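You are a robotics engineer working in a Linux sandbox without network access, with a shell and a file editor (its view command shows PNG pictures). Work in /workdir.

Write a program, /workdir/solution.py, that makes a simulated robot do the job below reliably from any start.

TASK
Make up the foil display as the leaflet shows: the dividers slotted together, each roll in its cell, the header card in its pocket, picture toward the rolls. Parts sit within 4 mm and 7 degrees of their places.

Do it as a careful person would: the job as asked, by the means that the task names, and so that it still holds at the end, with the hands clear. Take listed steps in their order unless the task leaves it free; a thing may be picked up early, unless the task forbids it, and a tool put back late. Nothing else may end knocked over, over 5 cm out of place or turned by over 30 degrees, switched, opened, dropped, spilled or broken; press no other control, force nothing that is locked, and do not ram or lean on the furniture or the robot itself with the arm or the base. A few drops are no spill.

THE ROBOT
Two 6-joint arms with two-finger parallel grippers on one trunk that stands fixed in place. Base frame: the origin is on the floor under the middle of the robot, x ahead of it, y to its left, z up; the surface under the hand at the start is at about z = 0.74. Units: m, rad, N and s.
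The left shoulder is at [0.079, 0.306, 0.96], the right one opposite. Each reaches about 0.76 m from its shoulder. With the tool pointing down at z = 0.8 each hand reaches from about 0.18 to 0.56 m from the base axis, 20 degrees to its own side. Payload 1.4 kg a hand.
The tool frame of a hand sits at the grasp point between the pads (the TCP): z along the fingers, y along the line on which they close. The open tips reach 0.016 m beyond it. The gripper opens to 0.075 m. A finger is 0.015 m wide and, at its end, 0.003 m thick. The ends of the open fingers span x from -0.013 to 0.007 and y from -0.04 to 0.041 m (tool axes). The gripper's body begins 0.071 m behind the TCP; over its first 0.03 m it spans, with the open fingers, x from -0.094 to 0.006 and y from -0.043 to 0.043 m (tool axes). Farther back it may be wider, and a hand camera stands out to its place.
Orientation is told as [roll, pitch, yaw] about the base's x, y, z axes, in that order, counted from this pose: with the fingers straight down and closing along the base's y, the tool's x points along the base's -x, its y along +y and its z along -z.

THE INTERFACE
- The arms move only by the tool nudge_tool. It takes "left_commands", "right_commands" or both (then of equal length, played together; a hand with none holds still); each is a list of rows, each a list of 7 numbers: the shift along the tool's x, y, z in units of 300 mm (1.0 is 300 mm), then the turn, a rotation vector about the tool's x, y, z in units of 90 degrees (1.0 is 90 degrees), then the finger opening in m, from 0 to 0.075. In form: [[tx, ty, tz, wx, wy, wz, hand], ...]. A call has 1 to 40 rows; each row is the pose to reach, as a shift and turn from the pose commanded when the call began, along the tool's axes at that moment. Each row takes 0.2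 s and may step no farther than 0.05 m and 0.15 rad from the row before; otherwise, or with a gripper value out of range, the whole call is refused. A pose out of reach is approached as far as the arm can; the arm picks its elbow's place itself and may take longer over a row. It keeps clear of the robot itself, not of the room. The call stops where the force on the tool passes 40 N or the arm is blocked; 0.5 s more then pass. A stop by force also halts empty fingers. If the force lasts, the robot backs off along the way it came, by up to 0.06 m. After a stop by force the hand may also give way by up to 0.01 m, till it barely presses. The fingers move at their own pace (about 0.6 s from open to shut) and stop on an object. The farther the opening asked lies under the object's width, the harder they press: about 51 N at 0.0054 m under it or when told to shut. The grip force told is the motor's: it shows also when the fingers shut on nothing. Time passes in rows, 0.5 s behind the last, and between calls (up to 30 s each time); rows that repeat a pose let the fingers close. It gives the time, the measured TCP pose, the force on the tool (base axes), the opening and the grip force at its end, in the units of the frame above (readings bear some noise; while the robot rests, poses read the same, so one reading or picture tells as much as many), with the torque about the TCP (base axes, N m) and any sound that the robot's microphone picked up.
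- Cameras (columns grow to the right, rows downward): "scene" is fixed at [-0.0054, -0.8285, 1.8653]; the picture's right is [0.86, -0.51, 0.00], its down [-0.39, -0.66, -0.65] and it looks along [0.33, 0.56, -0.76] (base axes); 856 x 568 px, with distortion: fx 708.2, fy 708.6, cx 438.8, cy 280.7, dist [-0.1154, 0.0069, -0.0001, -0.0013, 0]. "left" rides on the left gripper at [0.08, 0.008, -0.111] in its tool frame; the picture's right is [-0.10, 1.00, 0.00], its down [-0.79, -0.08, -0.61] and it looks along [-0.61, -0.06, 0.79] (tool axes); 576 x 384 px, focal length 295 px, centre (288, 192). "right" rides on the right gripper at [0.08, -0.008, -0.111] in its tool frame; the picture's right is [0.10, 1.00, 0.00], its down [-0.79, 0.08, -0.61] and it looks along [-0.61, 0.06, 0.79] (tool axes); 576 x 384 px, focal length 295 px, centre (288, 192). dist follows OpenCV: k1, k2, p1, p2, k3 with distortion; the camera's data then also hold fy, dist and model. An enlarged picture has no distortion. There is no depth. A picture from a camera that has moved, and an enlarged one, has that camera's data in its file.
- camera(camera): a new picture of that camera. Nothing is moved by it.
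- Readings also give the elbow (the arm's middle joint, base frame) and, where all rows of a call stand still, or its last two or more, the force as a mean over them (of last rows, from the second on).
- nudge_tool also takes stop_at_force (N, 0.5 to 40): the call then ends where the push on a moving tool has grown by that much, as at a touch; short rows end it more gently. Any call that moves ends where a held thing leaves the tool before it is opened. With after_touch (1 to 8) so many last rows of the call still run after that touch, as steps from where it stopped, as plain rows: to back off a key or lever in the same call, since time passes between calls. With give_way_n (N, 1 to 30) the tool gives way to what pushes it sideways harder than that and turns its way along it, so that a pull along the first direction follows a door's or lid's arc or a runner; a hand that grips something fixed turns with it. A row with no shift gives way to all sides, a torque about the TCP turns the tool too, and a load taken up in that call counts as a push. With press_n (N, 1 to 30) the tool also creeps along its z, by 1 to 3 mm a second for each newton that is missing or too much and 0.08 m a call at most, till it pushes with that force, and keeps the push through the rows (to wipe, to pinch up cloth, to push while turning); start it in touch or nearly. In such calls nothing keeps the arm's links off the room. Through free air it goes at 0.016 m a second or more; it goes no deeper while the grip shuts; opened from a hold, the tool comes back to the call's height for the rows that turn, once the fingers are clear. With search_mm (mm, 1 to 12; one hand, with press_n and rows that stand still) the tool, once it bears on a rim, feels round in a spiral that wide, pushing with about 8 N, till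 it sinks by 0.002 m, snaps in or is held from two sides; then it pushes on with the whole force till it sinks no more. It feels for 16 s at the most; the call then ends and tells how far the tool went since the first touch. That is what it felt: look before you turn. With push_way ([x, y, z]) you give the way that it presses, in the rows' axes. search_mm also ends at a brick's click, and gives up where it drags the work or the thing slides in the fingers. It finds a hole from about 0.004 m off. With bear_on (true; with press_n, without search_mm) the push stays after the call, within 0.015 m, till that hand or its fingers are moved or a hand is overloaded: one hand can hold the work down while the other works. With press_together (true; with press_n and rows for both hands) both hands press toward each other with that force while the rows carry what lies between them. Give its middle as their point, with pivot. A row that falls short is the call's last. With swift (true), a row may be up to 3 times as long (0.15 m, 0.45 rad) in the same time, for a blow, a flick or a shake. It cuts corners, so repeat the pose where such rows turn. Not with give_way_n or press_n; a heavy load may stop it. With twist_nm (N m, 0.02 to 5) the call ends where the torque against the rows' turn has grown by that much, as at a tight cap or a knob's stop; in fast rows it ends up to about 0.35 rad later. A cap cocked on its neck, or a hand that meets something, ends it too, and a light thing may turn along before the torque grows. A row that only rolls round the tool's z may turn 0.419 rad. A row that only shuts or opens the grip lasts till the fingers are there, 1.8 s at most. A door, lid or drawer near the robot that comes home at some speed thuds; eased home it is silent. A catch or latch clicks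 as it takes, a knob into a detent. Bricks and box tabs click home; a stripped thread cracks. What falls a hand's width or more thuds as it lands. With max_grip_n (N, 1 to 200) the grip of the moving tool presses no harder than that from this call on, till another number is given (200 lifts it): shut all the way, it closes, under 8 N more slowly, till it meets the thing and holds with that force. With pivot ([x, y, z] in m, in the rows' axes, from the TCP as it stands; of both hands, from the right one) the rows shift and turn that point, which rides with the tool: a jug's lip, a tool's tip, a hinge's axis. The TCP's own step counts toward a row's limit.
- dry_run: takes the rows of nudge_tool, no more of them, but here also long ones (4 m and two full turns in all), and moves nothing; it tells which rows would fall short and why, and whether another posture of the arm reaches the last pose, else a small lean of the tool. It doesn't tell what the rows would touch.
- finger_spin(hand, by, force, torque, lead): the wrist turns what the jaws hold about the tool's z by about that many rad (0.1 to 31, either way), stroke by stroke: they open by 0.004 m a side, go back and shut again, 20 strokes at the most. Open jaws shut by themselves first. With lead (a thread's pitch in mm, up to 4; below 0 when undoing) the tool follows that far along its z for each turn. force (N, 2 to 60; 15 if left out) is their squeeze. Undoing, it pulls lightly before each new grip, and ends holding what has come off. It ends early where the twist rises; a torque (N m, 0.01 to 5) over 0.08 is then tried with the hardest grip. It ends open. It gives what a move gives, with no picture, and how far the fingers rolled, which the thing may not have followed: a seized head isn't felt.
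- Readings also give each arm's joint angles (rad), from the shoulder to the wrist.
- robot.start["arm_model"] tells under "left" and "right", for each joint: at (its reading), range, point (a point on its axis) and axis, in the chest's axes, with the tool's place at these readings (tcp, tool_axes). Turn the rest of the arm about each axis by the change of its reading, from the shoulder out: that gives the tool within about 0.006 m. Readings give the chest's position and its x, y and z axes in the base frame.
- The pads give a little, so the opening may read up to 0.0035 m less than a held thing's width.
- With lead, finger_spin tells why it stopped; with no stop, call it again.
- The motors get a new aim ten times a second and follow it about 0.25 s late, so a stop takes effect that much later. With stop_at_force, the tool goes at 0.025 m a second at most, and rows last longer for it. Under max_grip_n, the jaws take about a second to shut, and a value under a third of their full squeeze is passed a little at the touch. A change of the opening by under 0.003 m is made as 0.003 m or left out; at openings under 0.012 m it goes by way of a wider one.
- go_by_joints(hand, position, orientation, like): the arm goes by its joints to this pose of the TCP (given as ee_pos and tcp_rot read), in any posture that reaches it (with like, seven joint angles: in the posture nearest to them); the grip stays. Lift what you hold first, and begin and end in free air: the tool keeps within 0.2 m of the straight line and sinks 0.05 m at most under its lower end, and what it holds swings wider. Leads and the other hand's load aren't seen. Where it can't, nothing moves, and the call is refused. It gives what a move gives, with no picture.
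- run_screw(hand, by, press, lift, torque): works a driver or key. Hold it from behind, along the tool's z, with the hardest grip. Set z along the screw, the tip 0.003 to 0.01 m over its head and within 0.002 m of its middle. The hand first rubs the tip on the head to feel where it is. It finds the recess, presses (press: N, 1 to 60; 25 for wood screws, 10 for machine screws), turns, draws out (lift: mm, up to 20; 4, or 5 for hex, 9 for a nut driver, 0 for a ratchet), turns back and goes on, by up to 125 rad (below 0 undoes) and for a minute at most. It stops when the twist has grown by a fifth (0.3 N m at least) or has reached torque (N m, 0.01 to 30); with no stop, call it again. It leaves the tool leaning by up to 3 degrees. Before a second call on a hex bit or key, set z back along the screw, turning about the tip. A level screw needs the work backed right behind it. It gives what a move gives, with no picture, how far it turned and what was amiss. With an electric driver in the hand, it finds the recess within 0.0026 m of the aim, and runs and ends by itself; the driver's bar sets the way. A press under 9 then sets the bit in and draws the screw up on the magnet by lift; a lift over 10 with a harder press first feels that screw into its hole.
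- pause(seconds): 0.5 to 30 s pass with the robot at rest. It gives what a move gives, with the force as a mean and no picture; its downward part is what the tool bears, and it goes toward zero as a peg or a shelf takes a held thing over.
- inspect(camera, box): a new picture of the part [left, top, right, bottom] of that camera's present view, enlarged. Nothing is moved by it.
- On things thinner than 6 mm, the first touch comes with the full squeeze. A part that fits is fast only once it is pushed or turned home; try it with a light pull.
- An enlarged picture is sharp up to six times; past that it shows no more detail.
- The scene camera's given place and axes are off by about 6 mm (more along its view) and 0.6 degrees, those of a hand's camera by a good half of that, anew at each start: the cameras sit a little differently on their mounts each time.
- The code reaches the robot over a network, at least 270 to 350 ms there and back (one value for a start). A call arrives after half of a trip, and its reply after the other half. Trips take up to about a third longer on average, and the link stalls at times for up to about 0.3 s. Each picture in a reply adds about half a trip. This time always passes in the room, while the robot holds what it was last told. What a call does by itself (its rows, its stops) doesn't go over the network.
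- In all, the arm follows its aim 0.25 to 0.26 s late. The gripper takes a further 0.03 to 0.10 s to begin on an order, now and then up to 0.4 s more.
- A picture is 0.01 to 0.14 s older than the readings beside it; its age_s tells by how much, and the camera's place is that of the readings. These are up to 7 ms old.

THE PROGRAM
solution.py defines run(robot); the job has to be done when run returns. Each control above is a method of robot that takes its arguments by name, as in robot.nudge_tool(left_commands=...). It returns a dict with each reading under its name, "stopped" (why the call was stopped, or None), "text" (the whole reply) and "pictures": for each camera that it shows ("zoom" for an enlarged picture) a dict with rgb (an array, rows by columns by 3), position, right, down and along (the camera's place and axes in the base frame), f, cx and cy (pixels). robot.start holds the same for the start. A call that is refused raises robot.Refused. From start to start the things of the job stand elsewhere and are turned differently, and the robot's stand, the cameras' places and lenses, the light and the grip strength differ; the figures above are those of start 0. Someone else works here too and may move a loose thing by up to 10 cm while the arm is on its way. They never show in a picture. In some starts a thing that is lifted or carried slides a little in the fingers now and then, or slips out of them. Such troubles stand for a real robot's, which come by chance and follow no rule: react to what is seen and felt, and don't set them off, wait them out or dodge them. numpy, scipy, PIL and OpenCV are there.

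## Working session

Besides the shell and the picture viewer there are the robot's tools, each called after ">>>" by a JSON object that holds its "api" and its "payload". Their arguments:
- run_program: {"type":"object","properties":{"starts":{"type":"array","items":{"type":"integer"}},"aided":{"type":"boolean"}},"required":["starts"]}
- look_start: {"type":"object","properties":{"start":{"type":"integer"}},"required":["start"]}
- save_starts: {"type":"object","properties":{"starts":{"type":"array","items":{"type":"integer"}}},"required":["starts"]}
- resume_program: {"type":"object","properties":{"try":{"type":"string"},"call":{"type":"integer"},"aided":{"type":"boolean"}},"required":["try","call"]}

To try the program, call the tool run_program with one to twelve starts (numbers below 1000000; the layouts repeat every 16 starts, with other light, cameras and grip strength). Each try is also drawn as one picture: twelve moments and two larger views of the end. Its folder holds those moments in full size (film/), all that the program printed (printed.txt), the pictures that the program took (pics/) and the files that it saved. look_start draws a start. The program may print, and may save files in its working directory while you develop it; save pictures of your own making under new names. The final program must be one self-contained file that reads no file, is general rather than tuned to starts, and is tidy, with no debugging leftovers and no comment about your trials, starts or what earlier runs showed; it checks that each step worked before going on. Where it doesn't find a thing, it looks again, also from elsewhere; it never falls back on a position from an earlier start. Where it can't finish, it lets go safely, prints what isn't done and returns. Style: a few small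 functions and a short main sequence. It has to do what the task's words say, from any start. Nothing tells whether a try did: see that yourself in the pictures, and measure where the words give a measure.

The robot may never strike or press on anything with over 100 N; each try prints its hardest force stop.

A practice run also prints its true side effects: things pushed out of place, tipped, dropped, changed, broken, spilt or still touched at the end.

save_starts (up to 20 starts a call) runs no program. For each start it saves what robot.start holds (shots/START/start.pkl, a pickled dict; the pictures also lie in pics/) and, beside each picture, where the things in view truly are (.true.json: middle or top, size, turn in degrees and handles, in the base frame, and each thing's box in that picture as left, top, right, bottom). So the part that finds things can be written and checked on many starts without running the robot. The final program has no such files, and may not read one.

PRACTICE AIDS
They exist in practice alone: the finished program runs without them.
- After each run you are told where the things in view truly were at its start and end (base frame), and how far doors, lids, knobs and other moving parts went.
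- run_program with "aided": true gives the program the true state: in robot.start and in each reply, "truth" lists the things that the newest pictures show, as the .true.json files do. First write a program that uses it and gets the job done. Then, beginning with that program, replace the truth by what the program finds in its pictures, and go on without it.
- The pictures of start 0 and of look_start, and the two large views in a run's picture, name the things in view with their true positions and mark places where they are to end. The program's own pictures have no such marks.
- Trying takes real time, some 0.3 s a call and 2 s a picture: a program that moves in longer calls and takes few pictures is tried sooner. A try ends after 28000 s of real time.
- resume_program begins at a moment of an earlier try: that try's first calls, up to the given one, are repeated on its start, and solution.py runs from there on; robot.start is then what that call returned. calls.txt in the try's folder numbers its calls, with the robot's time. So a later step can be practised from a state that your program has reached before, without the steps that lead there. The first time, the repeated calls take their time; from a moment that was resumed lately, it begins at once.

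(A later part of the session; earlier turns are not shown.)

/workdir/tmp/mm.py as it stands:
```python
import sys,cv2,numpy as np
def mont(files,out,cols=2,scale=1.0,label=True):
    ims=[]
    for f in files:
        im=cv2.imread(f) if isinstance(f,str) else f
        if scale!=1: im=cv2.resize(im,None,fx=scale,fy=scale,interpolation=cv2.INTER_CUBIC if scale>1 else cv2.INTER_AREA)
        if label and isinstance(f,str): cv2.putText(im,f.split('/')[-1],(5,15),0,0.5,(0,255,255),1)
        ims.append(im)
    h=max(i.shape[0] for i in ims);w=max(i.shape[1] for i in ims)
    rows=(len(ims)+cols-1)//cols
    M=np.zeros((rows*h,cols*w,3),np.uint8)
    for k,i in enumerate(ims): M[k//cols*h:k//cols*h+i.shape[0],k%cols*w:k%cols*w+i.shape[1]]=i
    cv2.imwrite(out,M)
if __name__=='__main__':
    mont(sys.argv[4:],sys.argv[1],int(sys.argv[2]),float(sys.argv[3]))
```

```bash
cd /workdir && cat src/f_plan.py src/g_work.py; cat dev/x3.py dev/hook.py dev/x5.py
```

```text
def survey(bench):
    """Finds the rolls that are not yet in the box."""
    arm, loose = bench.right, [roll for roll in bench.rolls if roll.holder is None]
    best = dict.fromkeys(loose, 0.15)
    arm.opening = 75
    for x, y in ((400, -200), (540, -150), (540, -330), (330, -330), (330, -100), (600, 0), (450, -450)):
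        target = np.array([x, y, TABLE + 64])
        arm.travel(arm.vantage(target, 380, arm.azimuth(target), 10))
        for roll, (score, where) in zip(bench.rolls, spot_rolls(bench.look(arm), (230, 800, -520, 160))):
            if score > best.get(roll, np.inf):
                best[roll] = score
                roll.put(where)
        if min(best.values(), default=1) > 0.45:
            return


def sight(bench, view, thing, guess, doubt):
    """Where the view shows a thing, with the parts that stand in it."""
    group = bench.group(thing)
    others = [(body, guess @ inv(thing.pose) @ where) for body, where in bench.scene(*dict(group))]
    where, share = fit([view], group, guess, doubt, others)
    if share < 0.5:
        raise Trouble(f"the {thing.name} is not where it was")
    return where


# ---------------------------------------------------------------- planning

def fingers_at(x, y, z, yaw=0, tilt=20):
    """The tool pose that has its fingertips at this point."""
    return hand_pose(x, y, z, yaw, tilt) @ pose(z=-16)


class Job:
    """How a part goes into the box.

    seat is its pose in the box, grip the tool's pose on the part, and way the poses, counted
    from the seat, that it passes through from just above the opening.
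    """

    def __init__(self, part, arm, seat, grip, way):
        self.part, self.arm, self.seat, self.grip, self.way = part, arm, seat, grip, way

    def can_seat(self, box, span=503):
        tool = box @ self.seat @ self.grip
        return all(self.arm.reaches(pose(z=lift) @ tool, span) for lift in (0, self.way[0][2, 3] + 20))


def list_jobs(bench):
    jobs = []
    for index, divider in enumerate(bench.dividers):
        aside = PITCH / 2 * (-1) ** index
        seat = pose(MIDDLE + aside, 0, FLOOR, yaw=-90) if index < 2 else pose(MIDDLE, -aside, FLOOR)
        leaning = pose(-60.5, pitch=-4) @ pose(62)
        way = [pose(z=35 if index < 2 else 41) @ leaning, pose(z=27) @ leaning, pose(-3, z=26) @ leaning]
        jobs.append(Job(divider, bench.left, seat, fingers_at(0, 0, 22), way))
    for index, roll in enumerate(bench.rolls):
        seat = pose(MIDDLE + PITCH * (1 - index // 3), PITCH * (1 - index % 3), FLOOR, yaw=45)
        jobs.append(Job(roll, bench.right, seat, fingers_at(0, 0, 51), [pose(z=43), pose(z=31)]))
    way = [pose(0, -2, 43), pose(0, -2, 35.5), pose(0, 2.5, 35), pose(0, 2, 24)]
    return jobs + [Job(bench.card, bench.left, pose(64.8, 0, FLOOR, yaw=-90), fingers_at(0, 0, 125), way)]


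def can_take(arm, tool, span=503):
    return all(arm.reaches(pose(z=lift) @ tool, span) for lift in (0, 35))


def outline(thing, where):
    """Points along the edges of a thing's bulk, if it stood there."""
    return apply(where, np.vstack([np.linspace(a, b, 15) for a, b in itertools.combinations(thing.corners, 2)]))


def plan_rest(bench, job):
    """The place, along its own length, to which the rest has to be drawn for the card to be in reach."""
    for pull, tilt in sorted(itertools.product(range(0, 200, 10), (25, 20, 10, 0)), key=lambda p: p[0] - 3 * p[1]):
        where, job.grip = levelled(bench.rest.pose) @ pose(-pull), fingers_at(0, 0, 125, tilt=tilt)
        if can_take(job.arm, where @ job.part.place @ job.grip, 488) and apply(where, bench.rest.corners)[:, 0].min() > 245:
            return where
    raise Trouble("the header card cannot be brought within reach")


def plan_box(bench, jobs):
    """The nearest free place for the box at which all these jobs are in reach."""
    start = levelled(bench.box.pose)
    others = [thing for thing in [bench.rest] + bench.rolls if thing.holder is None and thing.place is not None]
    room = [min(20, thing.distance(outline(bench.box, start)) - 2) for thing in others]
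    moves = itertools.product(range(-240, 61, 10), range(-120, 201, 10), range(-20, 61, 5))
    for x, y, turn in sorted(moves, key=lambda move: norm(np.multiply(move, [1, 1, 2]))):
        where = pose(x, y) @ start @ pose(yaw=turn)
        if where[0, 3] > 340 and all(job.can_seat(where, 488) for job in reversed(jobs)):
            swept = np.vstack([outline(bench.box, between(start, where, share)) for share in np.linspace(0, 1, 7)])
            if all(thing.distance(swept) > gap for thing, gap in zip(others, room)):
                return where
    raise Trouble("the box cannot be brought within reach")


def plan_roll(bench, job):
    """Sets the job's grip, and turns the round roll's frame, so that the hand has reach and room."""
    roll, arm, best = job.part, job.arm, (-np.inf,)
    others = [thing for thing in bench.things() if thing is not roll and norm((thing.pose - roll.pose)[:2, 3]) < 260]
    hand = np.vstack([np.linspace(a, b, 7) for hull in hand_hulls(ROLL_OPENING)
                      for a, b in itertools.combinations(hull, 2)])
    for tilt in range(20, 56, 5):
        job.grip = fingers_at(0, 0, 51, tilt=tilt)
        for turn in range(-70, 71, 10) if job.can_seat(levelled(bench.box.pose), 495) else ():
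            where = pose(*roll.pose[:2, 3], TABLE, arm.azimuth(roll.pose[:, 3]) + turn)
            if can_take(arm, where @ job.grip, 497):
                room = min([thing.distance(apply(where @ job.grip, hand)) for thing in others] + [10])
                best = max(best, (room - 0.25 * tilt - 0.04 * abs(turn), tilt, turn, where))
    if len(best) == 1:
        raise Trouble(f"the {roll.name} is out of reach")
    job.grip = fingers_at(0, 0, 51, tilt=best[1])
    roll.put(best[3])


# ---------------------------------------------------------------- handling

ROLL_OPENING = 54


def hover(arm, thing, grip):
    arm.opening = ROLL_OPENING if thing.is_round else 22
    arm.travel(pose(z=52) @ thing.pose @ grip, 890 if thing.is_round else TRAVEL)


def grasp(bench, arm, thing, grip):
    """Looks at a thing from just above, comes down on it and shuts the fingers."""
    base = thing.holder or thing
    arm.move(pose(z=-12) @ arm.aim, pace=4)
    base.put(sight(bench, bench.look(arm), base, base.pose, (7, 7, 4, 1.5, 1.5, 2)))
    goal = thing.pose @ grip
    arm.shift(pose(z=25) @ goal, pace=3)
    arm.shift(goal)
    if norm(step_between(arm.pose, goal)[:3]) > 6:
        raise Trouble(f"the fingers do not get round the {thing.name}")
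    arm.grip(0, max_grip_n=10 if thing.is_round else 25)


def let_go(arm, opening):
    arm.grip(opening)
    arm.move(pose(z=35) @ arm.aim, pace=8)


def drag(bench, thing, grip, goal):
    """Slides the box or the rest to the goal, holding it by thing."""
    arm, base = bench.left, thing.holder or thing
    hover(arm, thing, grip)
    grasp(bench, arm, thing, grip)
    end = pose(z=1) @ goal @ inv(levelled(base.pose)) @ arm.pose
    for _ in range(2):
        arm.shift(end, pace=10)
    arm.move(arm.pose)
    let_go(arm, 22)
    base.put(goal)
    find(bench, arm, base)


def find(bench, arm, base):
    target = base.pose[:3, 3] + [0, 0, 20]
    arm.opening = 75
    arm.travel(arm.vantage(target, 380, arm.azimuth(target), 20))
    view = bench.look(arm, apply(base.pose, 1.5 * base.corners))
    base.put(levelled(sight(bench, view, base, base.pose, (12, 12, 5, 1.5, 1.5, 6))))


def turn_to_reach(arm, divider, grip):
    if not can_take(arm, divider.pose @ grip):
        divider.place = divider.place @ pose(yaw=180)


def arrange(bench, jobs):
    """Brings the rest and the box within the left arm's reach."""
    first, last = jobs[0], jobs[-1]
    jobs = [job for job in jobs if job.arm is bench.left]
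    for _ in range(5):
        goal = plan_rest(bench, last)
        if not can_take(bench.left, bench.card.pose @ last.grip, 497):
            turn_to_reach(bench.left, first.part, first.grip)
            drag(bench, first.part, fingers_at(0, 0, 17), goal)
        elif not all(job.can_seat(bench.box.pose, 497) for job in jobs):
            drag(bench, bench.box, fingers_at(-48, 64.6, 16, tilt=25), plan_box(bench, jobs))
        else:
            return
    raise Trouble("the box and the rest cannot be brought within reach")


class Watcher:
    """The idle arm, posted to see a seat from the side of the hand that works there."""

    def __init__(self, bench, job):
        self.bench, self.job = bench, job
        self.arm = bench.right if job.arm is bench.left else bench.left
        self.box = levelled(bench.box.pose)
        seat = self.box @ job.seat
        yaw = bearing(seat[:, 0]) - 90 * self.arm.side
        yaw += np.clip(self.arm.azimuth(seat[:, 3]) - yaw, -15, 15)
        self.arm.opening = 75
        for distance in (430, 470, 510, 550):
            self.arm.travel(self.arm.vantage(seat[:3, 3] + [0, 0, 40], distance, yaw, 28))
            if job.arm.has_room([pose(z=lift) @ seat @ job.grip for lift in (job.way[0][2, 3] + 35, -5)]):
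                break

    def look(self):
        """Its view, with the camera placed by the box that it sees."""
        bench, box = self.bench, self.bench.box
        view = bench.look(self.arm, apply(self.box, corners(-75, 75, -70, 70, 0, 110)))
        self.box = sight(bench, view, box, self.box, (6, 6, 5, 1.5, 1.5, 1.5))
        view.camera = box.pose @ inv(self.box) @ view.camera
        return view

    def measure(self):
        """Finds the held part and the box in both hands' pictures."""
        bench, box, arm, part = self.bench, self.bench.box, self.job.arm, self.job.part
        own = bench.look(arm, apply(box.pose, corners(-75, 75, -70, 70, 0, 110)))
        box.put(sight(bench, own, box, box.pose, (5, 5, 4, 1.5, 1.5, 1.5)))
        views, held = [own, self.look()], [(part, part.place)]
        where, share = fit(views, held, arm.pose, (3, 1.5, 3, 1.5, 2, 1.5), bench.scene(part), tries=2)
        if share < 0.65:
            where, share = fit(views, held, arm.pose, (7, 2, 7, 2, 12, 2), bench.scene(part), tries=20)
        if share < 0.45:
            raise Trouble(f"the {part.name} is not in the hand")
        part.put(where @ part.place, arm)


def miss(part, goal):
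    """How far a part's foot is from where goal has it: sideways and in height."""
    feet = np.outer([-62, 62], [not part.is_round, 0, 0])
    gaps = apply(inv(goal) @ part.pose, feet) - feet
    return norm(gaps[:, :2], axis=1).max(), np.abs(gaps[:, 2]).max()


def lead(bench, job, *way, pace=4):
    """Moves the held part through poses counted from its seat."""
    job.arm.shift(*[bench.box.pose @ job.seat @ step @ inv(job.part.place) for step in way], pace=pace)


def steer(bench, job, watcher):
    """Brings the held part to the start of its way, always from above, so that the joints trail alike."""
    start = job.way[0]
    lead(bench, job, pose(z=15) @ start, pace=2)
    watcher.measure()
    lead(bench, job, start, pace=1.5)
    for _ in range(5):
        watcher.measure()
        goal = bench.box.pose @ job.seat @ start
        aside, height = miss(job.part, goal)
        say('steer', job.part.name, '%.1f %.1f' % (aside, height), step_between(goal, job.part.pose), 'grip', step_between(inv(job.grip), job.part.place))
        if aside < 1 and height < 1.6:
            return
        again = between(job.part.pose, goal, 0.75 if aside < 2 else 1) @ inv(job.part.place)
        job.arm.shift(pose(z=14) @ again, again, pace=1.5)


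def insert(bench, job, watcher):
    """Leads the held part down into its seat."""
    part = job.part
    end = pose(z=7 if part.is_round else -1)
    for _ in range(5):
        steer(bench, job, watcher)
        lead(bench, job, *job.way[1:], pace=1.5)
        say('entered', step_between(bench.box.pose @ job.seat @ job.way[-1], part.pose))
        if miss(part, bench.box.pose @ job.seat @ job.way[-1])[1] < 4:
            for _ in range(2):
                lead(bench, job, end, pace=3)
                say('down', step_between(bench.box.pose @ job.seat @ end, part.pose))
                if miss(part, bench.box.pose @ job.seat @ end)[1] < 3.5:
                    return
        job.arm.move(pose(z=20) @ job.arm.pose, bench.box.pose @ job.seat @ pose(z=30) @ job.way[0] @ inv(part.place), pace=6)
    raise Trouble(f"the {part.name} does not go in")


def do(bench, job):
    arm, part = job.arm, job.part
    if part.is_round:
        plan_roll(bench, job)
    elif part is not bench.card:
        turn_to_reach(arm, part, job.grip)
    grip = job.grip
    if part is bench.dividers[3]:
        grip = pose(0, 0, 30, roll=6 * np.sign(part.place[0, 1])) @ pose(0, 0, -30) @ grip
    hover(arm, part, grip)
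    watcher = Watcher(bench, job)
    grasp(bench, arm, part, grip)
    part.holder, part.place = arm, inv(job.grip)
    arm.move(pose(z=25) @ arm.aim, pace=6)
    arm.travel(bench.box.pose @ job.seat @ pose(z=30) @ job.way[0] @ job.grip, 890 if part.is_round else TRAVEL)
    insert(bench, job, watcher)
    let_go(arm, 43 if part.is_round else 14)
    part.holder, part.place = bench.box, job.seat
def run(robot):
    b=Bench(robot);calibrate(b)
    hunt(b,b.left,b.rest);b.park(b.left)
    survey(b);b.park(b.right)
    say('rolls',[None if r.place is None else r.pose[:2,3].round().tolist() for r in b.rolls])
    jobs=list_jobs(b)
    arrange(b,jobs)
    for job in jobs:
        say('JOB',job.part.name);do(b,job)
    b.park(b.left);b.park(b.right)

# ---- development hooks
import pickle, time, traceback
np.set_printoptions(precision=1,suppress=True,linewidth=200)
_LOG=[];_TXT=open('log.txt','w');_STATE={'call':0,'truth':{}}
def say(*a):
    print('[%d]'%_STATE['call'],*a,file=_TXT,flush=True)
class _Robot:
    def __init__(s,r): s.r=r;s.start=r.start;s.Refused=r.Refused
    def __getattr__(s,n):
        f=getattr(s.r,n)
        def g(**k):
            o=f(**k);_STATE['call']+=1
            if o.get('truth'): _STATE['truth']=o['truth']
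            if n in('camera','inspect') and 'arms' in _STATE:
                p=list(o['pictures'].values())[0];a=_STATE['arms'][k['camera']]
                d=step_between(a.reading@a._m0,camera_pose(p))
                if norm(d)>2.5: say('  drift',d)
            if 'clock' in o: _STATE['reply']=o
            odd=[l for l in o['text'].split('\n') if n=='nudge_tool' and not l.startswith(('clock','left_','right_','chest','left joints','right joints'))]
            if odd or o.get('stopped'): say('TEXT',o.get('stopped'),odd)
            return o
        return g
_View_init=View.__init__
def _vi(s,picture,camera,hulls):
    _View_init(s,picture,camera,hulls);s.id=len(_LOG)
    _LOG.append(dict(rgb=cv2.imencode('.png',picture['rgb'])[1],f=picture['f'],cx=picture['cx'],cy=picture['cy'],camera=camera,hulls=hulls,truth=_STATE['truth'],call=_STATE['call'],fits=[]))
View.__init__=_vi
_fit=fit
def fit(views,group,guess,doubt,others=(),**k):
    t=time.time();w,q=_fit(views,group,guess,doubt,others,**k)
    say('fit',group[0][0].name,[v.id for v in views],'q %.2f'%q,'moved',step_between(guess,w),'%.1fs'%(time.time()-t))
    _LOG[views[0].id]['fits'].append(dict(views=[(v.id,v.camera) for v in views],group=[(b.name,p) for b,p in group],guess=guess,doubt=doubt,others=[(b.name,p) for b,p in others],where=w,q=q))
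    return w,q
_search=search
def search(*a):
    w,s=_search(*a);say('search',a[1][0][0].name,a[0].id,'%.2f'%s,w[:2,3],'%.0f'%bearing(w[:,0]));return w,s
_solve=solve_offsets
def solve_offsets(bench,sightings,mounts,tips):
    t=time.time();m=_solve(bench,sightings,mounts,tips)
    if len(tips)==2:
        say('calib miss %.1f n %d %.1fs'%(m,len(sightings),time.time()-t),'box',bench.box.pose[:2,3],'%.1f'%bearing(bench.box.pose[:,0]))
        for a in mounts: say('   ',a.name,a.offsets,'mount',(a.mount-mounts[a])[:3,3],step_between(mounts[a],a.mount)[3:])
        pickle.dump(([(a.name,q,s) for a,q,s in sightings],{a.name:m for a,m in mounts.items()},{a.name:t for a,t in tips.items()}),open('calib.pkl','wb'))
    return m
_run=run
def run(robot):
    try: _run(_Robot(robot))
    except Exception: say(traceback.format_exc());print(traceback.format_exc()[-700:])
    finally: pickle.dump(_LOG,open('views.pkl','wb'));_TXT.close()
_follow=Arm.follow
def _fo(s,goals,**k):
    j0=s.joints.copy();o=_follow(s,goals,**k);m=step_between(goals[-1],s.pose)
    if norm(m[:3])>12 or norm(m[3:])>3.5 or _STATE.get('verbose'):
        j,sp=joints_for(s.side,goals[-1])
        say('  mv',s.name[0],len(goals),'to',goals[-1][:3,3],'miss',s.pose[:3,3]-goals[-1][:3,3],'dj',s.joints+s.offsets-j,'span %.0f'%sp,'F',np.array(_STATE['reply'][s.name+'_ft_force']),'w %.1f'%s.width,*(['j',j-s.offsets] if norm(m[:3])>8 else []))
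    return o
Arm.follow=_fo
_Arm_init=Arm.__init__
def _ai(s,robot,name):
    _Arm_init(s,robot,name);s._m0=s.mount.copy();_STATE.setdefault('arms',{})[name]=s
Arm.__init__=_ai
DEEPER,FORCE=DD,FF
def run(robot):
    st=dict(robot.start);st['pictures']={n:robot.camera(camera=n)['pictures'][n] for n in('left','right')};robot.start=st
    b=Bench(robot);R=b.right;R.opening=54
    def tr():
        b.look(R)
        return [(t['centre'],t['tilt']) for t in _STATE['truth'] if t['name'].startswith('red')]
    R.move(pose(z=-DEEPER)@R.aim,pace=4);R.grip(0,max_grip_n=FORCE);home=R.aim
    print('w',R.width,_STATE['reply']['right_grasp_force'],R.pose[:3,3],tr())
    for k in range(2):
        R.move(pose(z=25)@R.aim,pace=6)
        for goal in(pose(20,120,95)@home,pose(z=30)@home):
            ok=R.move(pose(z=90)@home,goal)
            print(k,ok,'t',_STATE['reply']['clock'],'w %.1f'%R.width,R.pose[:3,3],tr())
            if not ok: return
        R.move(home,pace=5);R.grip(54);R.grip(0)
```

View /workdir/start0/pics/000_scene.png

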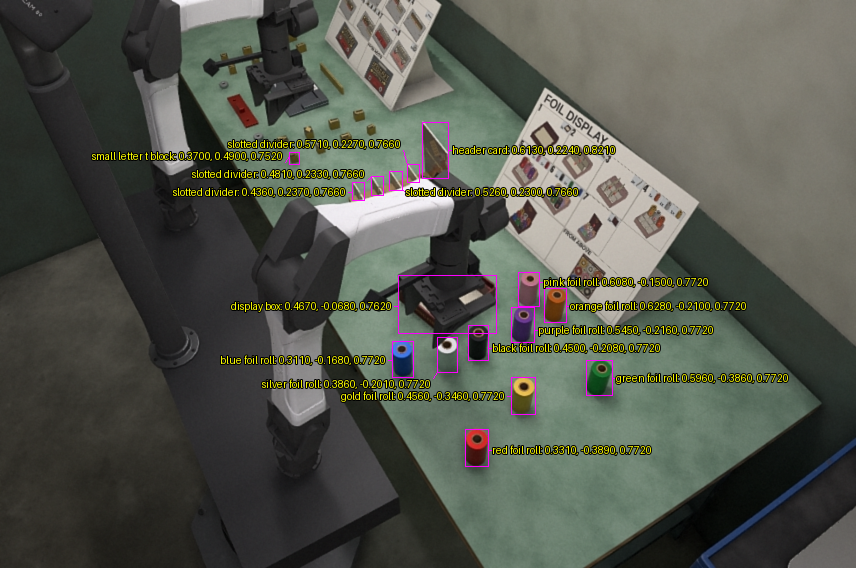

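```bash
cd /workdir && ls runs runs/018_start8 | head -80; cat tmp/lg.sh tmp/sh.py tmp/lib.py tmp/lay2.py tmp/p1.py; cat shots/0/pics/000_scene.true.json | head -60
```

```text
runs:
002_start1
003_start13
004_start6
005_start6
006_start22
006_start7
006_start8
007_start0
007_start14
007_start2
007_start3
007_start5
007_start9
008_start2
009_start22
009_start8
010_start22
011_start22
012_start14
013_start14
013_start3
013_start8
014_start3
015_start3
016_start3
016_start8
017_start3
018_start8
019_start8
020_start8
021_start8
022_start8
023_start8

runs/018_start8:
calib.pkl
calls.txt
film
film.png
log.txt
pics
printed.txt
solution.py
views.pkl
#!/bin/bash
sed -n '/calib miss/,$p' /workdir/runs/$1/log.txt | cut -c1-${2:-130} | grep -v '^ ' | grep -v 'fit .*q 0.[789]' | grep -v 'fit .*q 1.0'
from lib import *
V=load(sys.argv[1]);ims=[]
for a in sys.argv[4:]:
    i,k=(a.split(':')+['-1'])[:2]
    if k=='r': ims.append(cv2.resize(cv2.imdecode(V.log[int(i)]['rgb'],1)[:,:,::-1],None,fx=float(sys.argv[3]),fy=float(sys.argv[3]),interpolation=cv2.INTER_AREA))
    else: ims+=show(V,int(i),int(k),float(sys.argv[3]))
print([im.shape[:2] for im in ims])
mont(ims,'a.png',int(sys.argv[2]))
import sys,glob,pickle,time
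sys.path[:0]=['/workdir/tmp']
for f in sorted(glob.glob('/workdir/src/[a-y]_*.py')): exec(compile(open(f).read(),f,'exec'))
from mm import mont
np.set_printoptions(precision=2,suppress=True,linewidth=170)
def draw(view,group,where,others=(),scale=1.5,im=None):
    if im is None:
        im=cv2.resize(np.uint8(255*(view.rgb[:,:,::-1]/255*(.6+.4*view.free[...,None]))**.8),None,fx=scale,fy=scale,interpolation=cv2.INTER_CUBIC)
    P,uv,n,dc,sure=visible_edges(view,group,where,list(others))
    if len(P):
        off,ok=match_edges(view,uv,n,dc,3)
        for p,o,k,u in zip(uv,off,ok,sure):
            cv2.circle(im,tuple(np.int32(((p+.5)*scale-.5)*16)),16,(0,255,0) if k and abs(o)<1.2 else (255,0,255) if u else (255,150,0),-1,cv2.LINE_AA,4)
    return im
def true_pose(t): return pose(t['centre'][0]*1e3,t['centre'][1]*1e3,TABLE,t['yaw']+90)
def load(run):
    L=pickle.load(open(f'/workdir/runs/{run}/views.pkl','rb'))
    class V:
        log=L
        def __getitem__(s,i):
            l=L[i];v=View(dict(rgb=cv2.imdecode(l['rgb'],1),f=l['f'],cx=l['cx'],cy=l['cy']),l['camera'],l['hulls']);v.log=l;return v
    return V()
BODY={b.name:b for b in [make_box(),make_rest(),make_card()]+[make_divider(f'divider {i+1}',i<2) for i in range(4)]+[make_roll(c) for c in COLOURS]}
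def fitargs(V,i,k=-1):
    f=V.log[i]['fits'][k];vs=[]
    for j,c in f['views']:
        v=V[j];v.camera=c;vs.append(v)
    return vs,[(BODY[n],p) for n,p in f['group']],f['guess'],f['doubt'],[(BODY[n],p) for n,p in f['others']],f['where'],f['q']
def show(V,i,k=-1,scale=1.3):
    vs,g,guess,doubt,o,w,q=fitargs(V,i,k);ims=[]
    for v in vs:
        im=draw(v,g,w,o,scale);cv2.putText(im,'%d %s %.2f'%(i,g[0][0].name,q),(4,16),0,.55,(0,255,255),1);ims.append(im)
    return ims
from lib import *
import kin
np.set_printoptions(precision=1,suppress=True,linewidth=170)
def truth_bench(i):
    s=pickle.load(open(f'/workdir/shots/{i}/start.pkl','rb'))
    class R: start=s
    b=Bench(R);T=kin.layout(i)
    b.box.put(true_pose([t for t in T if 'box' in t['name']][0]))
    D=np.array([t['centre'][:2] for t in T if 'divider' in t['name']])*1e3
    C=[t for t in T if 'card' in t['name']][0];ph=C['yaw']+90
    b.rest.put(pose(*D.mean(0),TABLE,ph)@pose(22.5))
    for r in b.rolls:
        t=[t for t in T if t['name'].startswith(r.name.split()[0]+' foil')]
        if t: r.put(pose(*np.array(t[0]['centre'][:2])*1e3,TABLE))
    return b
S=.5
def px(p): return np.int32(np.c_[(450-np.atleast_2d(p)[:,1])*S,(760-np.atleast_2d(p)[:,0])*S])
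def top(b,i,extra=()):
    im=np.full((280,440,3),255,np.uint8)
    for x in(250,400,500,600):cv2.line(im,*map(tuple,px([[x,450],[x,-450]]).tolist()),(215,215,215))
    cv2.line(im,*map(tuple,px([[200,0],[760,0]]).tolist()),(215,215,215))
    for t,w,c in[(b.box,b.box.pose,(0,0,160)),(b.rest,b.rest.pose,(0,120,160))]+list(extra):
        cv2.polylines(im,[cv2.convexHull(px(apply(w,t.corners)))],True,c,1,cv2.LINE_AA)
    for r in b.rolls:
        if r.place is not None: cv2.circle(im,tuple(px(r.pose[:2,3])[0].tolist()),9,PAINTS[r.name.split()[0]][0][::-1],-1)
    cv2.putText(im,str(i),(5,20),0,.7,(0,0,0),2);cv2.rectangle(im,(0,0),(439,279),(0,0,0))
    return im
if __name__=='__main__':
    mont([top(truth_bench(i),i) for i in range(16)],'a.png',4,.85)
from lay2 import *
ims=[]
for i in range(16):
    b=truth_bench(i);J=list_jobs(b);t=time.time()
    r0=b.rest.pose;b0=b.box.pose
    r=plan_rest(b,J[-1]);b.rest.put(r)
    try: w=plan_box(b,[j for j in J if j.arm is b.left])
    except Trouble: w=b0;print('fail')
    g=fingers_at(-48,64.6,18,0,30)
    print(i,'pull %.0f'%norm((r-r0)[:2,3]),'tilt %.0f'%np.degrees(np.arcsin(J[-1].grip[0,2])),'box',w[:2,3],'%.0f'%bearing(w[:,0]),'move',step_between(b0,w)[[0,1,5]],'%.1fs'%(time.time()-t),
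      'pinch',can_take(b.left,b0@g),can_take(b.left,w@g),'div',[''.join('+' if can_take(b.left,d.pose@pose(yaw=f)@J[0].grip) else '-' for f in(0,180)) for d in b.dividers],[can_take(b.left,r0@b.dividers[0].place@pose(yaw=f)@J[0].grip) for f in (0,180)])
    b.rest.put(r0);ims.append(top(b,i,[(b.box,w,(255,0,0)),(b.rest,r,(255,0,0))]))
mont(ims,'a.png',4,.7)
{"time_s": 0.0, "things": [{"name": "display box", "centre": [0.467, -0.068, 0.762], "size": [0.133, 0.142, 0.044], "yaw": -76.0, "tilt": 0, "foot_top_z": [0.74, 0.784], "box": [398, 275, 496, 333]}, {"name": "slotted divider", "centre": [0.436, 0.237, 0.766], "size": [0.124, 0.003, 0.04], "yaw": -94.0, "tilt": 0, "foot_top_z": [0.746, 0.786], "box": [352, 182, 364, 200]}, {"name": "slotted divider", "centre": [0.481, 0.233, 0.766], "size": [0.124, 0.003, 0.04], "yaw": -94.0, "tilt": 0, "foot_top_z": [0.746, 0.786], "box": [371, 176, 383, 195]}, {"name": "slotted divider", "centre": [0.526, 0.23, 0.766], "size": [0.124, 0.003, 0.04], "yaw": -94.0, "tilt": 180, "foot_top_z": [0.746, 0.786], "box": [389, 171, 402, 190]}, {"name": "slotted divider", "centre": [0.571, 0.227, 0.766], "size": [0.124, 0.003, 0.04], "yaw": -94.0, "tilt": 180, "foot_top_z": [0.746, 0.786], "box": [407, 164, 419, 182]}, {"name": "header card", "centre": [0.613, 0.224, 0.821], "size": [0.123, 0.003, 0.15], "yaw": -94.0, "tilt": 2, "foot_top_z": [0.746, 0.896], "box": [422, 122, 448, 178]}, {"name": "gold foil roll", "centre": [0.456, -0.346, 0.772], "size": [0.037, 0.037, 0.064], "yaw": -104.0, "tilt": 0, "foot_top_z": [0.74, 0.804], "box": [511, 377, 535, 414]}, {"name": "silver foil roll", "centre": [0.386, -0.201, 0.772], "size": [0.037, 0.037, 0.064], "yaw": -101.0, "tilt": 0, "foot_top_z": [0.74, 0.804], "box": [437, 337, 457, 372]}, {"name":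 "orange foil roll", "centre": [0.628, -0.21, 0.772], "size": [0.037, 0.037, 0.064], "yaw": -84.0, "tilt": 0, "foot_top_z": [0.74, 0.804], "box": [544, 288, 566, 322]}, {"name": "red foil roll", "centre": [0.331, -0.389, 0.772], "size": [0.037, 0.037, 0.064], "yaw": -82.0, "tilt": 0, "foot_top_z": [0.74, 0.804], "box": [465, 429, 488, 466]}, {"name": "pink foil roll", "centre": [0.608, -0.15, 0.772], "size": [0.037, 0.037, 0.064], "yaw": -75.0, "tilt": 0, "foot_top_z": [0.74, 0.804], "box": [518, 272, 539, 306]}, {"name": "purple foil roll", "centre": [0.545, -0.216, 0.772], "size": [0.037, 0.037, 0.064], "yaw": -58.0, "tilt": 0, "foot_top_z": [0.74, 0.804], "box": [511, 307, 534, 342]}, {"name": "blue foil roll", "centre": [0.311, -0.168, 0.772], "size": [0.037, 0.037, 0.064], "yaw": -101.0, "tilt": 0, "foot_top_z": [0.74, 0.804], "box": [392, 341, 413, 377]}, {"name": "green foil roll", "centre": [0.596, -0.386, 0.772], "size": [0.037, 0.037, 0.064], "yaw": -122.0, "tilt": 0, "foot_top_z": [0.74, 0.804], "box": [586, 360, 612, 395]}, {"name": "black foil roll", "centre": [0.45, -0.208, 0.772], "size": [0.037, 0.037, 0.064], "yaw": -118.0, "tilt": 0, "foot_top_z": [0.74, 0.804], "box": [468, 325, 488, 360]}, {"name": "small letter t block", "centre": [0.37, 0.49, 0.752], "size": [0.014, 0.019, 0.023], "yaw": -98.0, "tilt": 0, "foot_top_z": [0.74, 0.763], "box": [289, 152, 299, 164]}]}
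```

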